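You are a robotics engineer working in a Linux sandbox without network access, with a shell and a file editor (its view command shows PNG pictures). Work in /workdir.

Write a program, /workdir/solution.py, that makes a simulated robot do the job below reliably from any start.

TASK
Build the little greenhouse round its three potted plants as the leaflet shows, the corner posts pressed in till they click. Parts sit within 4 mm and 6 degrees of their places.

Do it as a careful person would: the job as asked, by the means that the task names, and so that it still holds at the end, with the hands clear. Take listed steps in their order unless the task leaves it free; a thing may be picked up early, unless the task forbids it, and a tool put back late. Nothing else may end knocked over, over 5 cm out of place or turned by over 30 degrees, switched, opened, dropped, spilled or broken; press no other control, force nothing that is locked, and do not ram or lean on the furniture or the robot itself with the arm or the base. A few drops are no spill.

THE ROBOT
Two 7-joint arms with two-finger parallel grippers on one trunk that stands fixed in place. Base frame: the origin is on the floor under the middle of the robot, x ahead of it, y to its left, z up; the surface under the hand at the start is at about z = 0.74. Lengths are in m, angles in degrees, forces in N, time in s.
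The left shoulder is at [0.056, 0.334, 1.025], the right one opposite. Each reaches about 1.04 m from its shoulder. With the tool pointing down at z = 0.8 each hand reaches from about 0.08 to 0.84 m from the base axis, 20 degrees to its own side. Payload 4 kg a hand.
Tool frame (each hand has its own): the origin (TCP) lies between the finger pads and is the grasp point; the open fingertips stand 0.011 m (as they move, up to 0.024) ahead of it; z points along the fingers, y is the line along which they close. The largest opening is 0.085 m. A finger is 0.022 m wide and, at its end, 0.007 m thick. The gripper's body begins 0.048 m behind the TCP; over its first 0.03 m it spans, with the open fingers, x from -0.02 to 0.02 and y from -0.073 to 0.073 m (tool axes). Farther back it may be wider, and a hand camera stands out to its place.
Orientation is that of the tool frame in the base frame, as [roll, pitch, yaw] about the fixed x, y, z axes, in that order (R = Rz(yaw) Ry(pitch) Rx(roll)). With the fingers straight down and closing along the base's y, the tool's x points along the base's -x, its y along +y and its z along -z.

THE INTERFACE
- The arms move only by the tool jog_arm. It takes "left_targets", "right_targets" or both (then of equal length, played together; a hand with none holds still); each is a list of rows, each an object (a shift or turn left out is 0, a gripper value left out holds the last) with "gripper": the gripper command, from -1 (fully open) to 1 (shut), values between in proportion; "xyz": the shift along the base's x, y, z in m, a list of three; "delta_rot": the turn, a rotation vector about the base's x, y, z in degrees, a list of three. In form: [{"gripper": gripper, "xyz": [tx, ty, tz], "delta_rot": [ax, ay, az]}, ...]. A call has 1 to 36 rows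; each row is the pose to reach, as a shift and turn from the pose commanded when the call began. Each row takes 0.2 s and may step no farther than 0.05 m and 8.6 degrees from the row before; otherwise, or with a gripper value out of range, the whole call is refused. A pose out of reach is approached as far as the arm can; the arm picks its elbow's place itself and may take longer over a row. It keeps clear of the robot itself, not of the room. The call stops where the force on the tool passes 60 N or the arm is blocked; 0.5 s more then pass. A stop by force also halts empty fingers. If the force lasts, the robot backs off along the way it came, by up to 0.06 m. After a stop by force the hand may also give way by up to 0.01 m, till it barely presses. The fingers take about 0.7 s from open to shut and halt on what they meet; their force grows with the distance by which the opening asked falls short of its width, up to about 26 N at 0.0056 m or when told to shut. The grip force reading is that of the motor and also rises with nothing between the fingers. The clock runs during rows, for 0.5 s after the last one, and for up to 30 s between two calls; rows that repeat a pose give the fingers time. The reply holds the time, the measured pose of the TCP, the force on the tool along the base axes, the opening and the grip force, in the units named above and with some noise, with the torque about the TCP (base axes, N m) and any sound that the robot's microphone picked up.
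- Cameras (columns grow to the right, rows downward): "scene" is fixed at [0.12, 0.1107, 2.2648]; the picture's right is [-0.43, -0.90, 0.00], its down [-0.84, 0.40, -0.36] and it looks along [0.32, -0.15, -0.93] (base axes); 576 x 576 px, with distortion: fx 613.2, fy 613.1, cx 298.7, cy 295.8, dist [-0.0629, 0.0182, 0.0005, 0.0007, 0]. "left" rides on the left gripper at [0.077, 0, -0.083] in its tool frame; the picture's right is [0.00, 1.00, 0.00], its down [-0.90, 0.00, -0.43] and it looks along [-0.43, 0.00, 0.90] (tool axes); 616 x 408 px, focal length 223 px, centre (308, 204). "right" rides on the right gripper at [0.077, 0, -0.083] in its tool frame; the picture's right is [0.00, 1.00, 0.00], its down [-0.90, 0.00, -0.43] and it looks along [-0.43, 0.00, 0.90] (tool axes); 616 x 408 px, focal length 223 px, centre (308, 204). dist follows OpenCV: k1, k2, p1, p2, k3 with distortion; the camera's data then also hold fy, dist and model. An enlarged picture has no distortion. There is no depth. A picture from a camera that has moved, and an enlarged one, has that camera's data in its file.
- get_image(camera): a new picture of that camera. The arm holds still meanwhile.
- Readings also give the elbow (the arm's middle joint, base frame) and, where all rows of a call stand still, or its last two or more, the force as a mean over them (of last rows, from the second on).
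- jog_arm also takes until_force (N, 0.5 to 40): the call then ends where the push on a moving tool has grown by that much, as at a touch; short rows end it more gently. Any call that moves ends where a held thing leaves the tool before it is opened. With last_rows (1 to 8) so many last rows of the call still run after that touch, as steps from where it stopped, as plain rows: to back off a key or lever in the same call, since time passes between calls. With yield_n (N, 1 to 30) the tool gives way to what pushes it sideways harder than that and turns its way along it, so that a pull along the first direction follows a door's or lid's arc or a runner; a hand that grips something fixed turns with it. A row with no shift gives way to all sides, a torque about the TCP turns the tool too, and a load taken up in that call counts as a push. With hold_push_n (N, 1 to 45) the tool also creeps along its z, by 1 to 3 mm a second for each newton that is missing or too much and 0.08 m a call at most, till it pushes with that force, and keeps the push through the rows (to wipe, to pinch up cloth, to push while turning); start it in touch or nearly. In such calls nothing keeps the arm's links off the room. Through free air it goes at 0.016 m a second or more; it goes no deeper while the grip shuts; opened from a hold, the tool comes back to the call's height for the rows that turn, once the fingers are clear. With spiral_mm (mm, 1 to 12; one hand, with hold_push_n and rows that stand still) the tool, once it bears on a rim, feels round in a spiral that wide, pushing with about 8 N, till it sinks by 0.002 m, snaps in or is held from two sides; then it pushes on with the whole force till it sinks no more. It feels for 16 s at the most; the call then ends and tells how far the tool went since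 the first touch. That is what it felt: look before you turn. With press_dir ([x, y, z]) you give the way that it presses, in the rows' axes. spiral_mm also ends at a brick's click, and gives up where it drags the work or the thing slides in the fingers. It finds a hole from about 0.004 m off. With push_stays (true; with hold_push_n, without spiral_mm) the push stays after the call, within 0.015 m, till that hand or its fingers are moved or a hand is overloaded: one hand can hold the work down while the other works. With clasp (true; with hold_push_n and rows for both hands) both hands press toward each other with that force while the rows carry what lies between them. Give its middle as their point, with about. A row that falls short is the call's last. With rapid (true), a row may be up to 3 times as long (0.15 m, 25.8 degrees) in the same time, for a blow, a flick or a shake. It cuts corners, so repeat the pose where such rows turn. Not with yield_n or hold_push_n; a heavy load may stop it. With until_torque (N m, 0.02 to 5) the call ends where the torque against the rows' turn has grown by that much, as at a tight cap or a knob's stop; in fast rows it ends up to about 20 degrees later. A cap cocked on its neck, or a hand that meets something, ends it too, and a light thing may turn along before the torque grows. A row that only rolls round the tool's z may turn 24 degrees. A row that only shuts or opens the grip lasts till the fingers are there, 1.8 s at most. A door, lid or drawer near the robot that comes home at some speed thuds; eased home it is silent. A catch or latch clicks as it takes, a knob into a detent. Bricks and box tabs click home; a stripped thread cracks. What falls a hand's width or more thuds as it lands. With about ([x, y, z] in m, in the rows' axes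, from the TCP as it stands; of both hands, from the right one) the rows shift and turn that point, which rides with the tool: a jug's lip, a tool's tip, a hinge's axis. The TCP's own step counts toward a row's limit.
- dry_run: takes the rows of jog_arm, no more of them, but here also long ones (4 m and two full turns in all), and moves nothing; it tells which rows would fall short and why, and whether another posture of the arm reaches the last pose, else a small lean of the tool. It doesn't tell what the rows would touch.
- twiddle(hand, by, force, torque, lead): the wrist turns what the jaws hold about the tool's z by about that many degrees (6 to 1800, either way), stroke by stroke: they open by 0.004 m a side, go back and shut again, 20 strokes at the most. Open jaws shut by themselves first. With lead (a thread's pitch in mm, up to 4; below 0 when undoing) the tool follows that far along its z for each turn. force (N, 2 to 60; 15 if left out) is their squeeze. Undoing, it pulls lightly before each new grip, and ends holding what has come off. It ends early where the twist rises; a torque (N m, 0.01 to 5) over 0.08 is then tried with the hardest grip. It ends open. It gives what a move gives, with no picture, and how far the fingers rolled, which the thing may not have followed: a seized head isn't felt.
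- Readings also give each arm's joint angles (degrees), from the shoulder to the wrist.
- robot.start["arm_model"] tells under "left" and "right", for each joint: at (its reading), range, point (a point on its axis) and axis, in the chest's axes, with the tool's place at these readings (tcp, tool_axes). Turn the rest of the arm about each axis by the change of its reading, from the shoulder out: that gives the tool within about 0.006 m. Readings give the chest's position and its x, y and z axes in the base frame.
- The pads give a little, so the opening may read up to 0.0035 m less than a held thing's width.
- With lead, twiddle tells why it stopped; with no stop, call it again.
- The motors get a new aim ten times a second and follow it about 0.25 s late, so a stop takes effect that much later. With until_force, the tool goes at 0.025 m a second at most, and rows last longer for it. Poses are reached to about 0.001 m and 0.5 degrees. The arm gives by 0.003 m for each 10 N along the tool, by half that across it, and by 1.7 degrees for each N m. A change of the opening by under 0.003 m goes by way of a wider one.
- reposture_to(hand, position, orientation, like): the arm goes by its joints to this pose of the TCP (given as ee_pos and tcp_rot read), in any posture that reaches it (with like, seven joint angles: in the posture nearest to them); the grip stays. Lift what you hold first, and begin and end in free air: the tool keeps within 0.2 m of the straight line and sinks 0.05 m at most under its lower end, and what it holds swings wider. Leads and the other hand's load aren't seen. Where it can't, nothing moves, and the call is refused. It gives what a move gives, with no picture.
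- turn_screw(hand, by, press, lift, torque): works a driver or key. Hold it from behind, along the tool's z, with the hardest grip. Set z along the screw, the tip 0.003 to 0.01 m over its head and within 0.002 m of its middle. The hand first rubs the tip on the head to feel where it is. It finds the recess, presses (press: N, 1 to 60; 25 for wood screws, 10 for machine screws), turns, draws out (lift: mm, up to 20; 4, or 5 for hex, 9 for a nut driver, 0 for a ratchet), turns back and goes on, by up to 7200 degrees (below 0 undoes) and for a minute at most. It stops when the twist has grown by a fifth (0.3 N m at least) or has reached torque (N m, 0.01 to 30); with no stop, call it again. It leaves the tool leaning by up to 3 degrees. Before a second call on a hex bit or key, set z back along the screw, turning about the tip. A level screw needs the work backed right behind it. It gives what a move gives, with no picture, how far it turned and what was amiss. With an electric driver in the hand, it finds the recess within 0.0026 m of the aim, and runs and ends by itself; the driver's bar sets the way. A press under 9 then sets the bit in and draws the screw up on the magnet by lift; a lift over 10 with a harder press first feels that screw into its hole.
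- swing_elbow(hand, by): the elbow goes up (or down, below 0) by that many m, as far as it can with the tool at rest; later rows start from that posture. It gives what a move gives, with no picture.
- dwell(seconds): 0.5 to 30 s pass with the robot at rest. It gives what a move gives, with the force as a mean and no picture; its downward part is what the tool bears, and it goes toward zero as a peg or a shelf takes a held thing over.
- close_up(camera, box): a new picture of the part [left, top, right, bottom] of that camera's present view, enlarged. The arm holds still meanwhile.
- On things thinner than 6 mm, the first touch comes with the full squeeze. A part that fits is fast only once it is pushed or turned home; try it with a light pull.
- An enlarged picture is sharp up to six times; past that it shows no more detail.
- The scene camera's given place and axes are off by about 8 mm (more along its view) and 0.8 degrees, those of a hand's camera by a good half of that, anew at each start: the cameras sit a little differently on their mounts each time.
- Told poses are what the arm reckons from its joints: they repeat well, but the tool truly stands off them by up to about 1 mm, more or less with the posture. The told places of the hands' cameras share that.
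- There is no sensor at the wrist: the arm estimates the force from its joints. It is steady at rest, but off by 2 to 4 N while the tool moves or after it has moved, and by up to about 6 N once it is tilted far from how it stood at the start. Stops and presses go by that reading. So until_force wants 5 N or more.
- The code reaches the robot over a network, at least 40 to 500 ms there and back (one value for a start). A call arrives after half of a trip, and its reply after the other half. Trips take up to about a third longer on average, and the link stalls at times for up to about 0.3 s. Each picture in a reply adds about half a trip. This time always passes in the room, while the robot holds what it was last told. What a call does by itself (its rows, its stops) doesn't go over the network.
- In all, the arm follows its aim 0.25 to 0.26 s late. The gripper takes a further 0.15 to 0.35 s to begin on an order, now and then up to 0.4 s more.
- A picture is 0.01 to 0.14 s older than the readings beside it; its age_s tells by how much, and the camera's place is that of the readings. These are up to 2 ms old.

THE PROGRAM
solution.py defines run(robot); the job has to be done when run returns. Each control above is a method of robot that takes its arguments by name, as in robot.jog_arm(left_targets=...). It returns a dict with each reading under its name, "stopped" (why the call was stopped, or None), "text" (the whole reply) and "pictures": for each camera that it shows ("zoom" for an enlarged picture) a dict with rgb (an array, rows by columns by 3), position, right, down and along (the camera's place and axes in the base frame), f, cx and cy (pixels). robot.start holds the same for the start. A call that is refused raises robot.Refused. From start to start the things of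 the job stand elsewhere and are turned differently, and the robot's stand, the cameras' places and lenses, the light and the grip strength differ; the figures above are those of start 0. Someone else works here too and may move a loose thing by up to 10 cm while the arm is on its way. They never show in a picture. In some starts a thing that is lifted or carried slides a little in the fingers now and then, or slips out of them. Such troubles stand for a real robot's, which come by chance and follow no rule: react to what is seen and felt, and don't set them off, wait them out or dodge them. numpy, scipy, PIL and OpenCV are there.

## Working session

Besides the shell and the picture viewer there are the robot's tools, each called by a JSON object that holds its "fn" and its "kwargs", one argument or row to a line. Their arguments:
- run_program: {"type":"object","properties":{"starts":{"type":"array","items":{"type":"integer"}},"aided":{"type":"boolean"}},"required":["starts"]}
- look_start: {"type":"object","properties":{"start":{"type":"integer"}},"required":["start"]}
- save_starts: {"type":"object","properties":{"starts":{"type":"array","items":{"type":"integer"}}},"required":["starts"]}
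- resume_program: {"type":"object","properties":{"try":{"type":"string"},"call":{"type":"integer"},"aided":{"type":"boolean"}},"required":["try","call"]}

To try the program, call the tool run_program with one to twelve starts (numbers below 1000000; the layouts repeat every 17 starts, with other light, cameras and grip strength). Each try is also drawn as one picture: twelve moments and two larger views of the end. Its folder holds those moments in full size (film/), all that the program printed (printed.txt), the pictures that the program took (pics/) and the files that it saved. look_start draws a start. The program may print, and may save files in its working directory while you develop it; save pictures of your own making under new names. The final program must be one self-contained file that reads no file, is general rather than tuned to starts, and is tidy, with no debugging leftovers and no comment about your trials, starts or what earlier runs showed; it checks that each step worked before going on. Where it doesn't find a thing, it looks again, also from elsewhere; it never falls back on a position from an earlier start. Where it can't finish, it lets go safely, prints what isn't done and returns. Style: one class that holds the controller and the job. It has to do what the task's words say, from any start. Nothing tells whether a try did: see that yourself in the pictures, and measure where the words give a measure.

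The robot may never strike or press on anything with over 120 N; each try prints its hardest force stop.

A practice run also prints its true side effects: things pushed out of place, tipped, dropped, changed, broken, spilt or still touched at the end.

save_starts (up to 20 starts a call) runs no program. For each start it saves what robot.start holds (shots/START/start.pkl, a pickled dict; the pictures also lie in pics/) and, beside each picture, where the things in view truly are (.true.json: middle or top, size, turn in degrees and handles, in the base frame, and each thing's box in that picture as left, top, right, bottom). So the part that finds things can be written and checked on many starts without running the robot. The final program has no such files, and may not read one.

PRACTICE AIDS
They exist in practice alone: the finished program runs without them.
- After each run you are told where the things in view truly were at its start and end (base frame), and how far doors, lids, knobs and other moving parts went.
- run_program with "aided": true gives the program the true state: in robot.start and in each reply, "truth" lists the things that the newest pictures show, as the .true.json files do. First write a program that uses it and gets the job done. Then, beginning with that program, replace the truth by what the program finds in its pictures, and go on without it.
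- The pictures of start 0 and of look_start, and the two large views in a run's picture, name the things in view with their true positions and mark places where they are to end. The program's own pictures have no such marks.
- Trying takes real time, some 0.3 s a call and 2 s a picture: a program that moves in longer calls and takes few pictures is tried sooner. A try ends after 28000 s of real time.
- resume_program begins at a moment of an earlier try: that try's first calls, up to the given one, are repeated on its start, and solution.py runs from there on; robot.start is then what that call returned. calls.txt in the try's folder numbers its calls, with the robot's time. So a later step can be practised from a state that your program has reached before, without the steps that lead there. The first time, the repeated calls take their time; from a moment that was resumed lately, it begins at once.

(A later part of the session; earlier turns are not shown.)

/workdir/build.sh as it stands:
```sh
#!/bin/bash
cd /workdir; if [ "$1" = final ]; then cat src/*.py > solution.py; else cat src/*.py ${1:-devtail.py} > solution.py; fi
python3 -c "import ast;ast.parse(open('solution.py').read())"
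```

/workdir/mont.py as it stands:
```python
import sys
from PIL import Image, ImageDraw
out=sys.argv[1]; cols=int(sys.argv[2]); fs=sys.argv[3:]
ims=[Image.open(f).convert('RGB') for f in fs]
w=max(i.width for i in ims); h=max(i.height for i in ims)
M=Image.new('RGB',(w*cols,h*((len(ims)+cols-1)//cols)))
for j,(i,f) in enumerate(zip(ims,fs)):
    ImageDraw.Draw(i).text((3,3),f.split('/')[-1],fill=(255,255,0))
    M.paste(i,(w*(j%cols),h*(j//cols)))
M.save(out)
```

View /workdir/runs/031_start339/film.png

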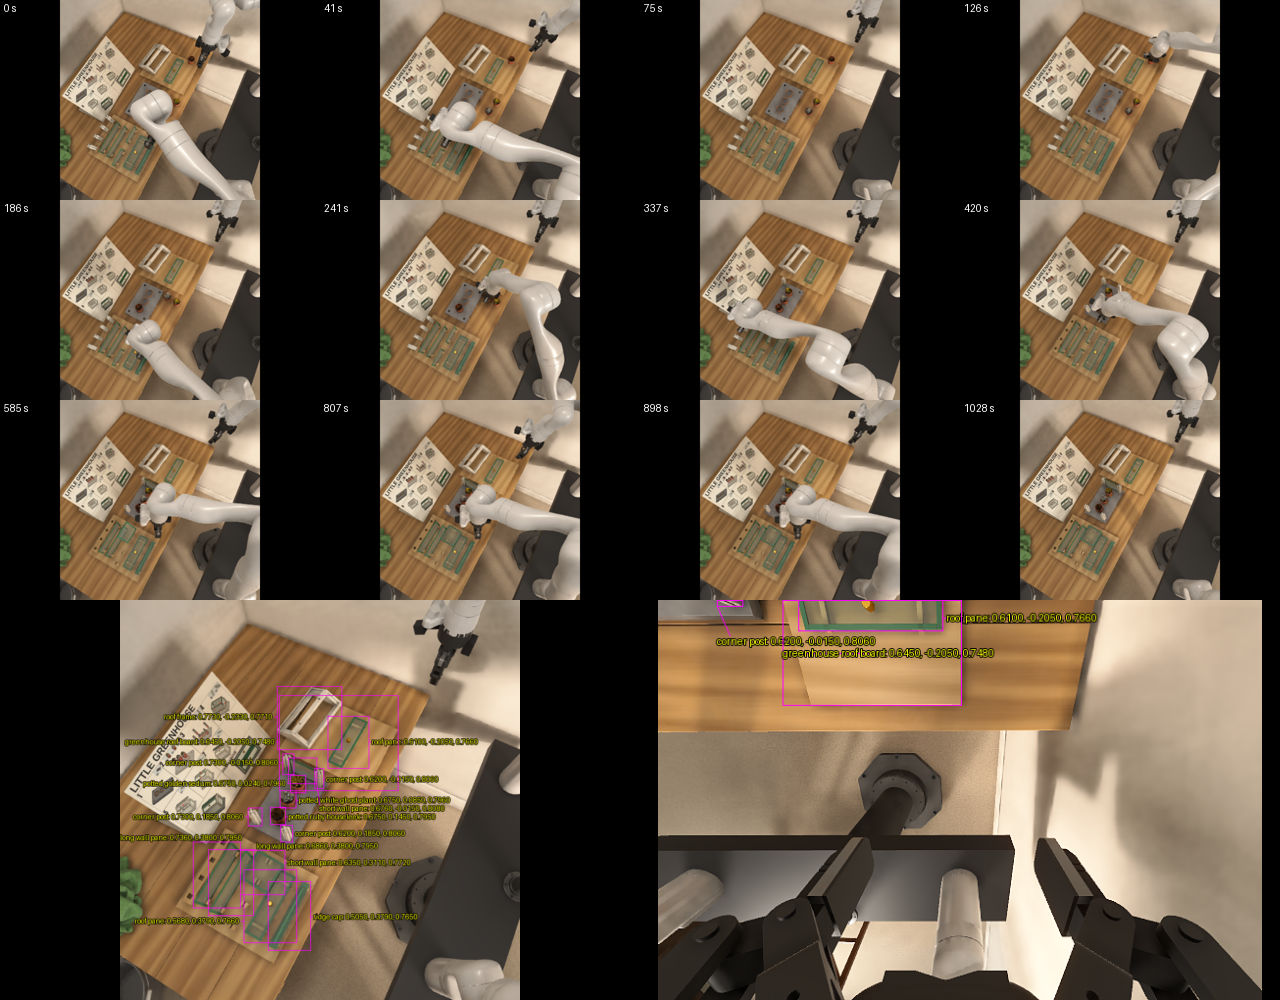

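```bash
cd /workdir; cat pic2.py; ls runs/031_start323 runs/031_start339; wc -l runs/031_start339/calls.txt; sed -n 300,420p runs/031_start339/calls.txt | cut -c1-150
```

```text
import sys,glob,subprocess
run=sys.argv[1]
calls=[int(l.split()[0]) for l in open(f'runs/{run}/calls.txt') if 'close_up' in l]
F=dict(zip(calls,sorted(glob.glob(f'runs/{run}/pics/*_zoom.png'),key=lambda f:int(f.split('/')[-1].split('_')[0]))))
subprocess.run(['python3','mont.py','v/a.png','3' if len(sys.argv)>6 else '2']+[F[int(c)] for c in sys.argv[2:]])
runs/031_start323:
calls.txt
film
film.png
pics
printed.txt
solution.py

runs/031_start339:
calls.txt
film
film.png
pics
printed.txt
solution.py
577 runs/031_start339/calls.txt
300 516.1 s jog_arm
301 517.1 s jog_arm
302 517.4 s close_up
303 518.4 s jog_arm
304 518.7 s close_up
305 522.0 s jog_arm
306 522.9 s jog_arm
307 523.2 s close_up
308 524.2 s jog_arm
309 524.5 s close_up
310 527.3 s jog_arm
311 529.0 s jog_arm
312 529.2 s close_up
313 530.3 s jog_arm
314 530.5 s close_up
315 535.9 s jog_arm
316 536.8 s jog_arm
317 537.1 s close_up
318 538.1 s jog_arm
319 538.4 s close_up
320 540.2 s jog_arm
321 541.2 s jog_arm
322 541.4 s close_up
323 542.5 s jog_arm
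324 542.7 s close_up
325 545.1 s jog_arm
326 546.1 s jog_arm
327 546.3 s close_up
328 547.4 s jog_arm
329 547.6 s close_up
330 550.9 s jog_arm
331 551.9 s jog_arm
332 552.1 s close_up
333 560.1 s jog_arm
334 561.0 s jog_arm
335 561.2 s close_up
336 565.6 s jog_arm
337 566.5 s jog_arm
338 566.8 s close_up
339 585.3 s jog_arm
340 588.1 s reposture_to
341 591.3 s jog_arm
342 592.3 s jog_arm
343 592.5 s close_up
344 600.9 s jog_arm
345 602.4 s jog_arm
346 603.4 s jog_arm
347 603.6 s close_up
348 606.5 s jog_arm
349 607.4 s jog_arm
350 607.7 s close_up
351 614.7 s jog_arm
352 615.6 s jog_arm
353 616.6 s jog_arm
354 616.8 s close_up
355 618.3 s jog_arm
356 621.6 s jog_arm
357 622.6 s jog_arm
358 622.8 s close_up
359 623.9 s jog_arm
360 625.5 s jog_arm
361 629.2 s jog_arm
362 633.1 s jog_arm
363 634.4 s jog_arm
364 636.1 s jog_arm
365 638.1 s jog_arm
366 642.5 s jog_arm
367 643.4 s jog_arm
368 643.7 s close_up
369 644.7 s jog_arm
370 645.0 s close_up
371 647.4 s jog_arm
372 648.4 s jog_arm
373 648.6 s close_up
374 649.7 s jog_arm
375 649.9 s close_up
376 653.2 s jog_arm
377 654.9 s jog_arm
378 655.2 s close_up
379 656.2 s jog_arm
380 656.5 s close_up
381 658.9 s jog_arm
382 659.9 s jog_arm
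383 660.1 s close_up
384 661.2 s jog_arm
385 661.4 s close_up
386 664.2 s jog_arm
387 665.9 s jog_arm
388 666.2 s close_up
389 667.2 s jog_arm
390 667.5 s close_up
391 670.0 s jog_arm
392 670.9 s jog_arm
393 671.2 s close_up
394 672.2 s jog_arm
395 672.5 s close_up
396 674.8 s jog_arm
397 675.7 s jog_arm
398 676.0 s close_up
399 681.3 s jog_arm
400 682.3 s jog_arm
401 682.5 s close_up
402 685.7 s jog_arm
403 686.7 s jog_arm
404 686.9 s close_up
405 707.1 s jog_arm
406 711.3 s reposture_to
407 714.1 s jog_arm
408 715.0 s jog_arm
409 715.2 s close_up
410 723.5 s jog_arm
411 724.8 s jog_arm
412 725.8 s jog_arm
413 726.0 s close_up
414 728.9 s jog_arm
415 729.8 s jog_arm
416 730.1 s close_up
417 735.0 s jog_arm
418 739.2 s jog_arm
419 740.1 s jog_arm
420 740.4 s close_up
```

```bash
cd /workdir && sed -n 255,300p runs/031_start339/calls.txt | tr '\n' ';'; python3 pic2.py 031_start339 335 343 347 350 354 358
```

```text
255 431.1 s jog_arm;256 436.6 s jog_arm;257 437.5 s jog_arm;258 437.8 s close_up;259 439.4 s jog_arm;260 442.9 s jog_arm;261 443.8 s jog_arm;262 444.1 s close_up;263 445.2 s jog_arm;264 446.8 s jog_arm;265 448.7 s jog_arm;266 455.7 s jog_arm;267 460.6 s jog_arm;268 461.5 s jog_arm;269 461.8 s close_up;270 462.8 s jog_arm;271 463.1 s close_up;272 464.8 s jog_arm;273 465.8 s jog_arm;274 466.0 s close_up;275 467.1 s jog_arm;276 467.3 s close_up;277 469.0 s jog_arm;278 477.0 s jog_arm;279 480.4 s jog_arm;280 482.1 s jog_arm;281 484.1 s jog_arm;282 485.1 s jog_arm;283 486.1 s jog_arm;284 486.4 s close_up;285 487.4 s jog_arm;286 487.7 s close_up;287 493.2 s jog_arm;288 494.2 s jog_arm;289 494.4 s close_up;290 495.9 s jog_arm;291 499.5 s jog_arm;292 500.4 s jog_arm;293 500.6 s close_up;294 501.7 s jog_arm;295 503.3 s jog_arm;296 505.2 s jog_arm;297 508.2 s jog_arm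;298 509.8 s jog_arm;299 511.8 s jog_arm;300 516.1 s jog_arm;
```

View /workdir/v/a.png

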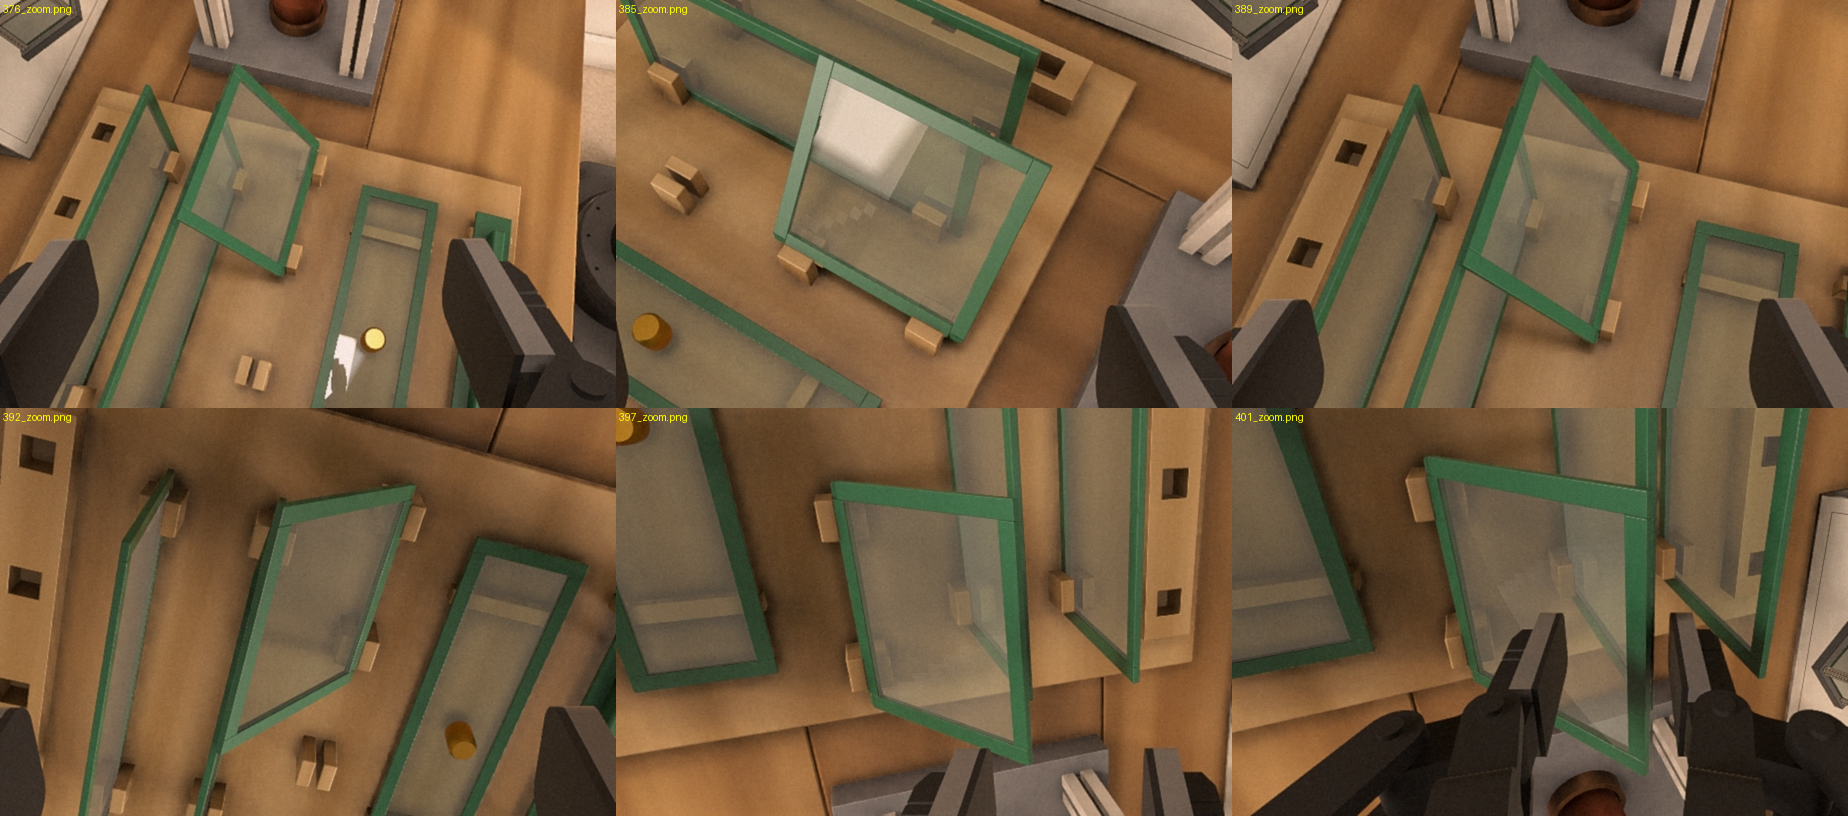

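```bash
cd /workdir && python3 pic2.py 031_start339 398 401 404 409 413 416
```

```text
(no output)
```

View /workdir/v/a.png

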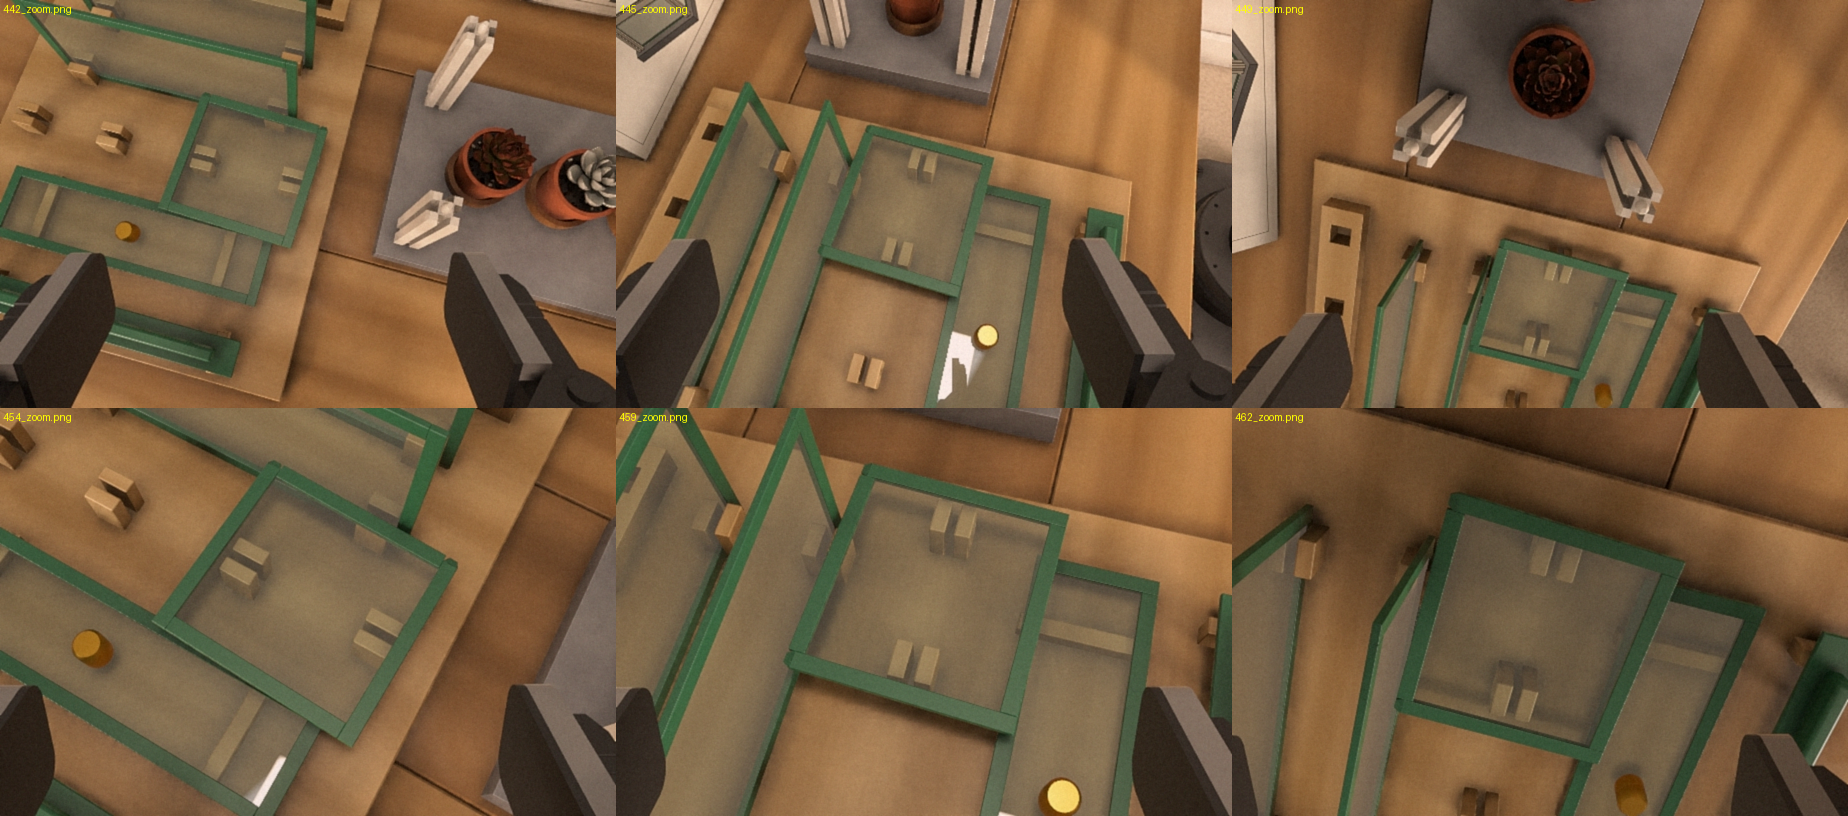

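```bash
cd /workdir && sed -n 395,520p runs/031_start323/calls.txt | tr '\n' ';'
```

```text
395 688.7 s jog_arm;396 693.5 s jog_arm;397 694.5 s jog_arm;398 694.7 s close_up;399 696.2 s jog_arm;400 697.2 s jog_arm;401 697.4 s close_up;402 698.7 s jog_arm;403 702.0 s jog_arm;404 703.6 s jog_arm;405 705.4 s jog_arm;406 707.1 s jog_arm;407 708.8 s jog_arm;408 709.0 s close_up;409 715.7 s jog_arm;410 716.7 s jog_arm;411 717.0 s close_up;412 721.6 s jog_arm;413 729.0 s jog_arm;414 730.0 s jog_arm;415 730.2 s close_up;416 733.7 s jog_arm;417 734.7 s jog_arm;418 734.9 s close_up;419 743.3 s jog_arm;420 749.9 s jog_arm;421 750.8 s jog_arm;422 751.1 s close_up;423 753.4 s jog_arm;424 757.0 s jog_arm;425 757.9 s jog_arm;426 758.2 s close_up;427 760.5 s jog_arm;428 767.3 s jog_arm;429 770.9 s jog_arm;430 771.8 s jog_arm;431 772.1 s close_up;432 773.1 s jog_arm;433 773.4 s close_up;434 777.1 s jog_arm;435 778.0 s jog_arm;436 778.3 s close_up;437 779.4 s jog_arm;438 779.6 s close_up;439 781.7 s jog_arm;440 782.7 s jog_arm;441 783.0 s close_up;442 784.1 s jog_arm;443 784.3 s close_up;444 787.4 s jog_arm;445 788.4 s jog_arm;446 788.6 s close_up;447 789.8 s jog_arm;448 790.0 s close_up;449 792.6 s jog_arm;450 794.4 s jog_arm;451 794.6 s close_up;452 795.7 s jog_arm;453 796.0 s close_up;454 798.5 s jog_arm;455 799.6 s jog_arm;456 799.8 s close_up;457 801.0 s jog_arm;458 801.2 s close_up;459 806.6 s jog_arm;460 811.9 s jog_arm;461 812.9 s jog_arm;462 813.2 s close_up;463 820.8 s jog_arm;464 821.8 s jog_arm;465 822.0 s close_up;466 825.7 s jog_arm;467 826.7 s jog_arm;468 826.9 s close_up;469 835.6 s jog_arm;470 836.6 s jog_arm;471 836.9 s close_up;472 838.0 s jog_arm;473 838.2 s close_up;474 840.5 s jog_arm;475 841.5 s jog_arm;476 841.7 s close_up;477 842.9 s jog_arm;478 843.1 s close_up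;479 845.6 s jog_arm;480 846.6 s jog_arm;481 846.8 s close_up;482 847.9 s jog_arm;483 848.2 s close_up;484 850.4 s jog_arm;485 851.4 s jog_arm;486 851.6 s close_up;487 852.8 s jog_arm;488 853.0 s close_up;489 856.3 s jog_arm;490 858.0 s jog_arm;491 858.3 s close_up;492 859.4 s jog_arm;493 859.6 s close_up;494 862.1 s jog_arm;495 863.1 s jog_arm;496 863.3 s close_up;497 864.4 s jog_arm;498 864.7 s close_up;499 868.3 s jog_arm;500 871.9 s reposture_to;501 875.5 s jog_arm;502 876.5 s jog_arm;503 876.7 s close_up;504 883.9 s jog_arm;505 884.9 s jog_arm;506 885.2 s close_up;507 888.3 s jog_arm;508 889.4 s jog_arm;509 889.6 s close_up;510 898.2 s jog_arm;511 899.2 s jog_arm;512 899.4 s close_up;513 900.5 s jog_arm;514 900.8 s close_up;515 903.1 s jog_arm;516 904.1 s jog_arm;517 904.3 s close_up;518 905.4 s jog_arm;519 905.6 s close_up;520 908.2 s jog_arm;
```

View /workdir/runs/031_start323/film.png

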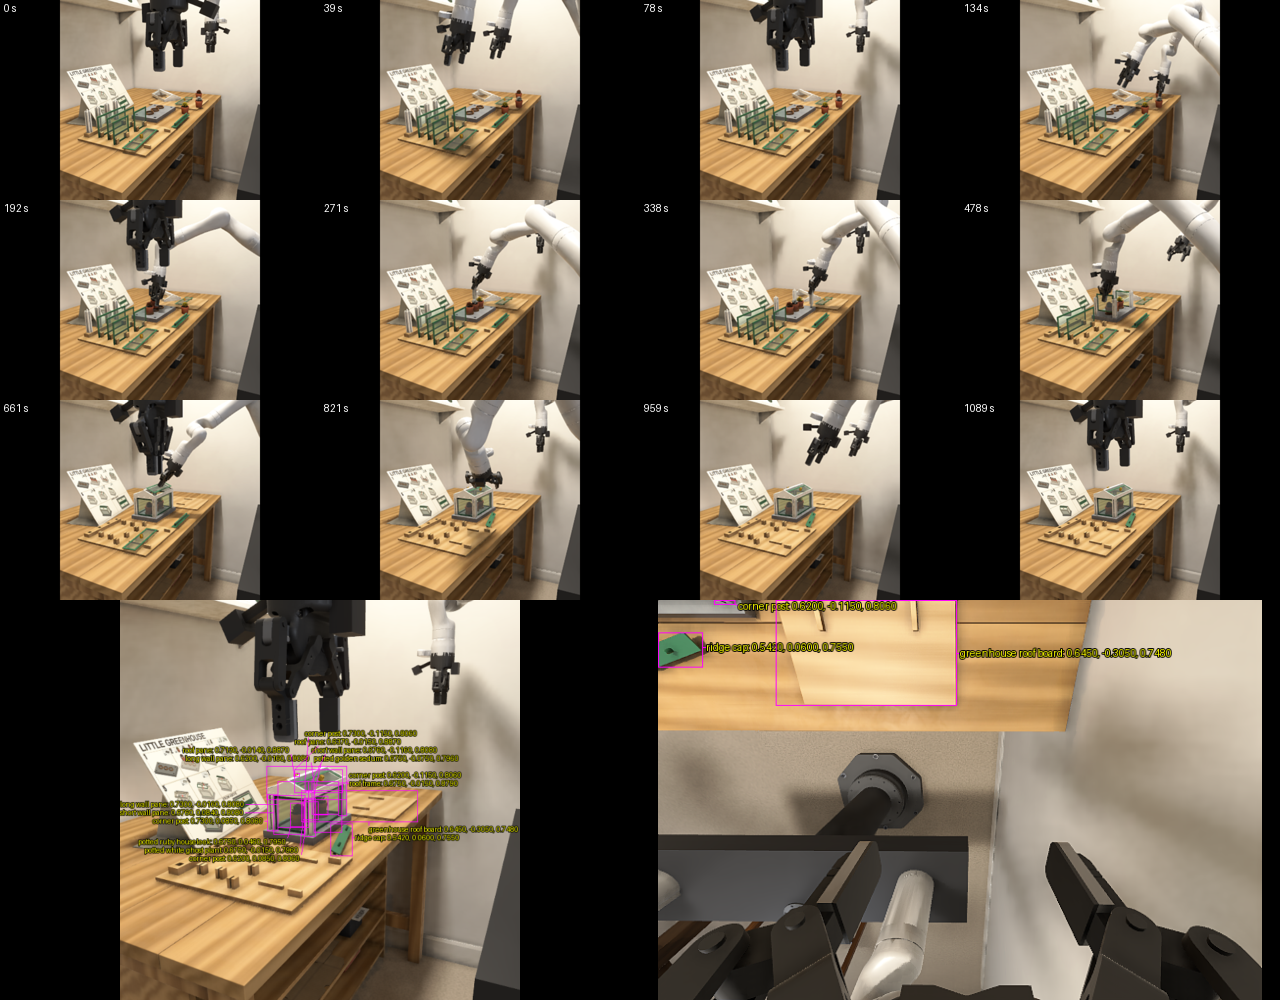

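```bash
cd /workdir && python3 pic2.py 031_start323 411 415 418 426 465 468
```

```text
(no output)
```

View /workdir/v/a.png

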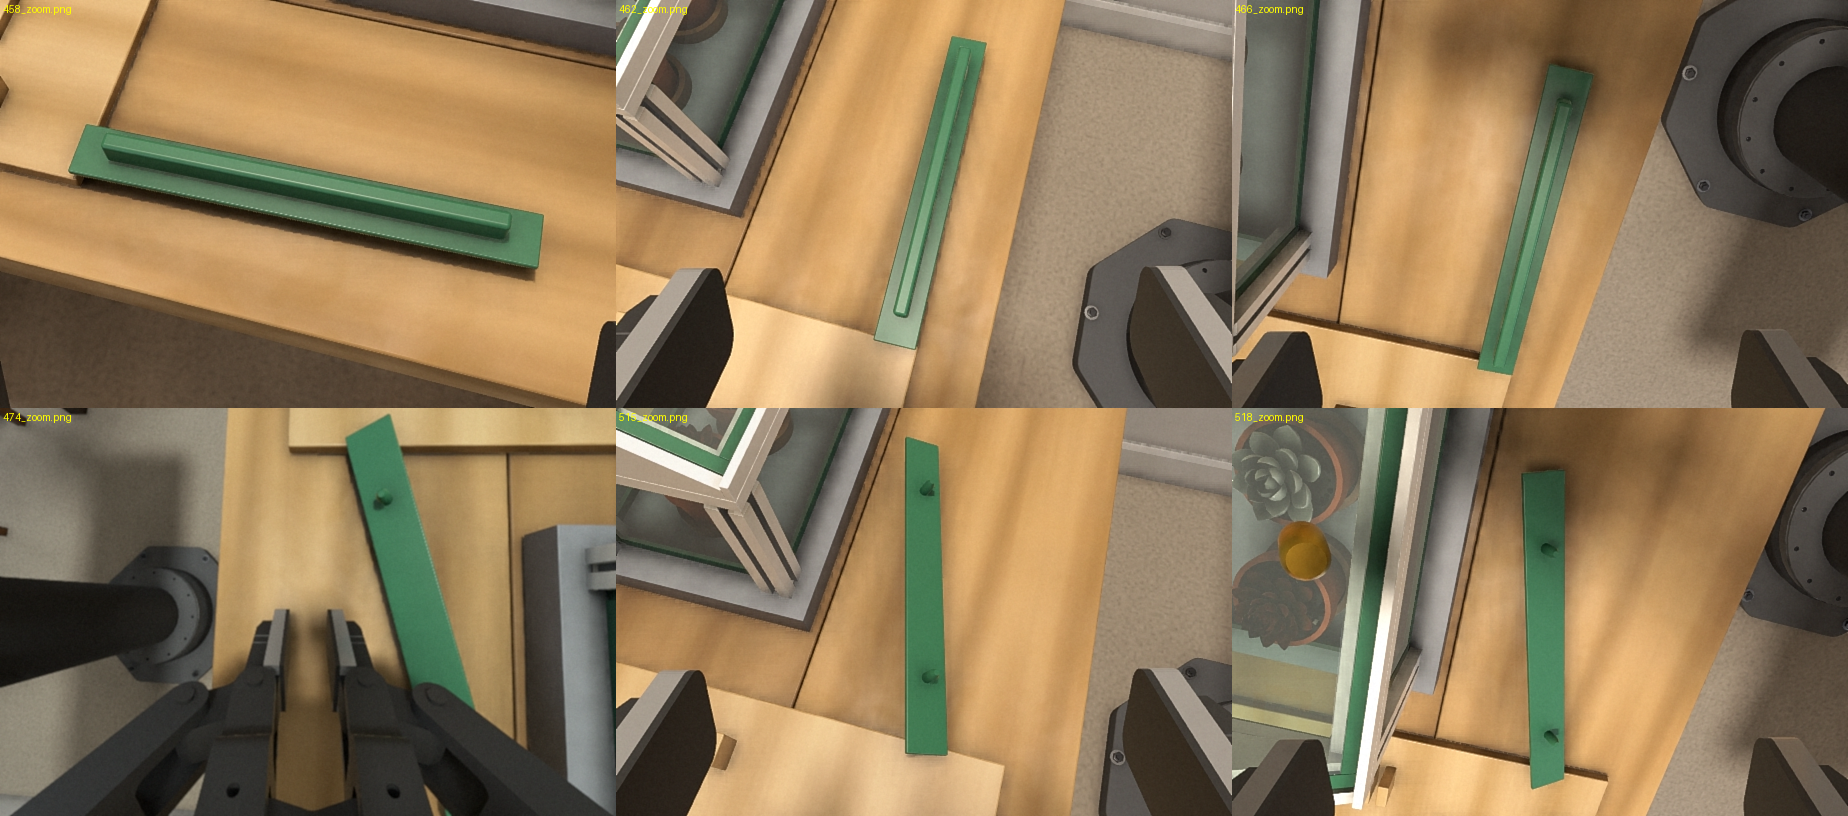

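```bash
cd /workdir && python3 pic2.py 031_start323 418 422 426 462
```

```text
(no output)
```

View /workdir/v/a.png

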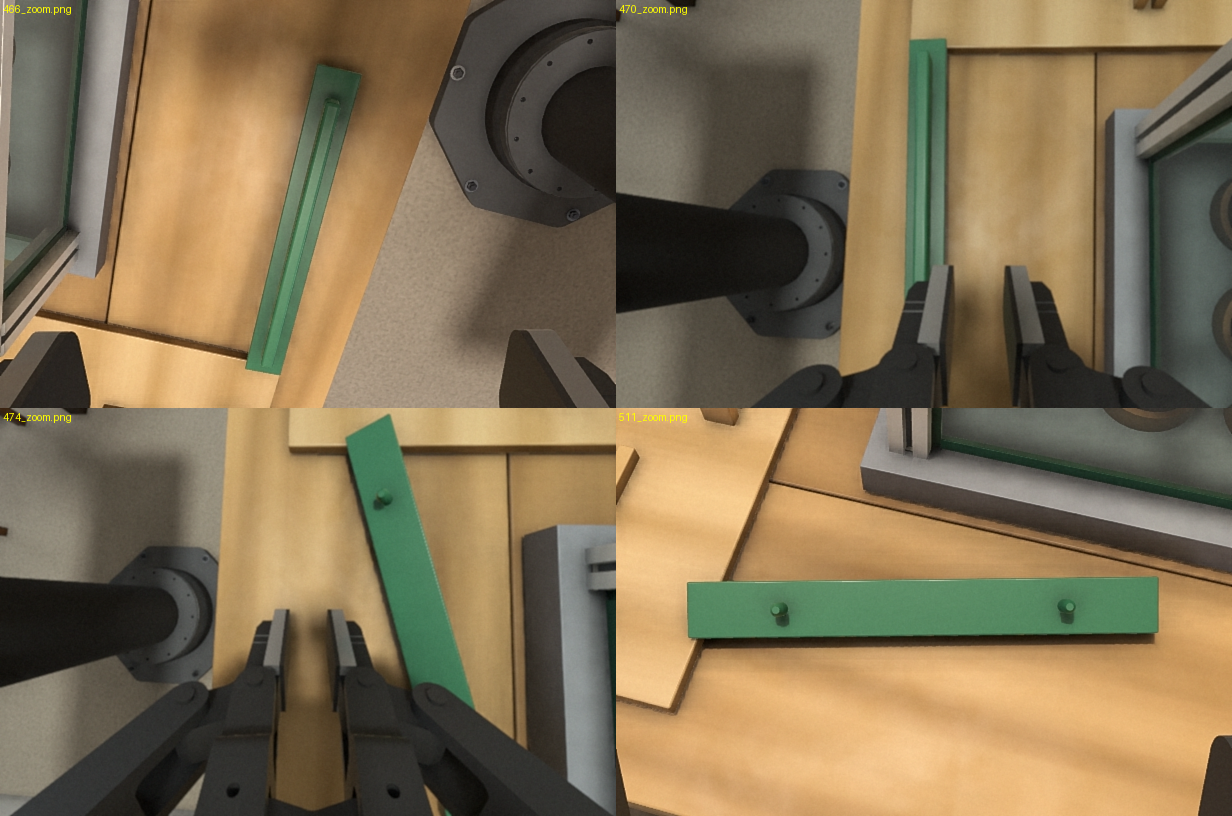

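```bash
cd /workdir; cat > exptail.py <<'E'


def run(robot):
    r = robot.start
    def cap(r):
        T = r.get('truth') or []
        if isinstance(T, dict): T = [t for x in T.values() for t in x]
        return [(np.round(t['centre'], 4).tolist(), t['yaw'], t['tilt']) for t in T if t['name'] == 'ridge cap'][:1]
    print(r['left_ee_pos'], r['right_ee_pos'], r['left_tcp_rot'], r['right_tcp_rot'])
    hand = 'left' if r['left_ee_pos'][2] < r['right_ee_pos'][2] else 'right'
    R = Rotation.from_euler('xyz', r[hand + '_tcp_rot'], degrees=True).as_matrix()
    print(hand, cap(robot.get_image(camera=hand)))
    for k in range(13):
        r = robot.jog_arm(**{hand + '_targets': [{'xyz': (R[:, 2] * 0.005).tolist()}]})
        print(k, r[hand + '_ee_pos'], r[hand + '_wrist_force'], cap(robot.get_image(camera=hand)))
E
./build.sh exptail.py
```

```text
(no output)
```

{"fn": "resume_program", "kwargs": {
  "try": "031_start323",
  "call": 423,
  "aided": true
}}

```text
start 323: the program ran to its end; ended at 771 s after 27 calls; force stops 0; side effects: none; picture: runs/032_start323/film.png
truly, at the start (base frame, m): potted ruby houseleek middle [0.561, -0.459, 0.773], turned -71.0 degrees; potted white ghost plant middle [0.486, -0.224, 0.783], turned -126.0 degrees; potted golden sedum middle [0.528, -0.099, 0.774], turned -64.0 degrees; long wall pane middle [0.673, 0.286, 0.795], turned -90.0 degrees; long wall pane middle [0.723, 0.286, 0.795], turned -90.0 degrees; short wall pane middle [0.622, 0.356, 0.795], turned -90.0 degrees; short wall pane middle [0.623, 0.216, 0.795], turned -90.0 degrees; roof frame middle [0.779, -0.366, 0.771], turned -38.0 degrees; roof pane middle [0.552, 0.322, 0.766], turned -85.0 degrees; roof pane middle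 [0.61, -0.305, 0.766], turned -90.0 degrees; ridge cap middle [0.49, 0.053, 0.754], turned -88.0 degrees; corner post middle [0.777, 0.376, 0.809], turned -90.0 degrees; corner post middle [0.777, 0.316, 0.809], turned -90.0 degrees; corner post middle [0.777, 0.256, 0.809], turned -90.0 degrees; corner post middle [0.777, 0.196, 0.809], turned -90.0 degrees; greenhouse roof board middle [0.645, -0.305, 0.748], turned -90.0 degrees
truly, at the end (base frame, m): potted ruby houseleek middle [0.675, 0.046, 0.795], turned -101.0 degrees; potted white ghost plant middle [0.675, -0.015, 0.796], turned -36.0 degrees; potted golden sedum middle [0.675, -0.075, 0.796], turned -124.0 degrees; long wall pane middle [0.73, -0.016, 0.808], turned -90.0 degrees; long wall pane middle [0.62, -0.016, 0.808], turned -90.0 degrees; short wall pane middle [0.676, -0.116, 0.808], turned 180.0 degrees; short wall pane middle [0.676, 0.084, 0.808], turned 0.0 degrees; roof frame middle [0.675, -0.015, 0.879], turned 90.0 degrees; roof pane middle [0.713, -0.014, 0.887], turned -90.0 degrees; roof pane middle [0.637, -0.015, 0.887], turned -90.0 degrees; ridge cap middle [0.542, 0.06, 0.755], turned -75.0 degrees; corner post middle [0.62, 0.085, 0.806], turned -90.0 degrees; corner post middle [0.73, 0.085, 0.806], turned -90.0 degrees; corner post middle [0.62, -0.115, 0.806], turned -90.0 degrees; corner post middle [0.73, -0.115, 0.806], turned -90.0 degrees; slate base middle [0.675, -0.015, 0.756], turned -90.0 degrees
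[0.3304, 0.5998, 1.0801] [0.4951, 0.0108, 0.8376] [-179.8, 0.0, -0.2] [-176.2, -29.7, 89.7]
right [([0.49, 0.053, 0.754], -88.0, 0)]
0 [0.4942, 0.0134, 0.8338] [-0.4, -0.7, -0.2] [([0.49, 0.053, 0.754], -88.0, 0)]
1 [0.4936, 0.0157, 0.8289] [-1.5, -0.3, 0.7] [([0.56, 0.064, 0.755], -74.0, 131)]
2 [0.4934, 0.0182, 0.825] [0.8, -1.4, -0.1] [([0.542, 0.06, 0.755], -75.0, 154)]
3 [0.4932, 0.0209, 0.8209] [-0.3, 0.6, 1.3] [([0.542, 0.06, 0.755], -75.0, 154)]
4 [0.4933, 0.0237, 0.816] [-1.3, 0.2, 0.1] [([0.542, 0.06, 0.755], -75.0, 154)]
5 [0.493, 0.0263, 0.8115] [-1.9, -1.2, -1.4] [([0.542, 0.06, 0.755], -75.0, 154)]
6 [0.4922, 0.0282, 0.808] [1.0, -0.9, 0.7] [([0.542, 0.06, 0.755], -75.0, 154)]
7 [0.4924, 0.031, 0.8033] [-0.1, -1.2, 0.0] [([0.542, 0.06, 0.755], -75.0, 154)]
8 [0.4921, 0.0333, 0.7986] [-0.3, 0.0, -0.1] [([0.542, 0.06, 0.755], -75.0, 154)]
9 [0.4917, 0.0356, 0.7947] [-0.9, -0.5, -0.3] [([0.542, 0.06, 0.755], -75.0, 154)]
10 [0.4921, 0.0383, 0.7908] [-1.4, -1.4, -1.1] [([0.542, 0.06, 0.755], -75.0, 154)]
11 [0.4903, 0.0412, 0.7865] [-1.1, -0.1, -0.6] [([0.542, 0.06, 0.755], -75.0, 154)]
12 [0.4903, 0.0432, 0.7821] [0.0, -1.4, -1.1] [([0.542, 0.06, 0.755], -75.0, 154)]
```

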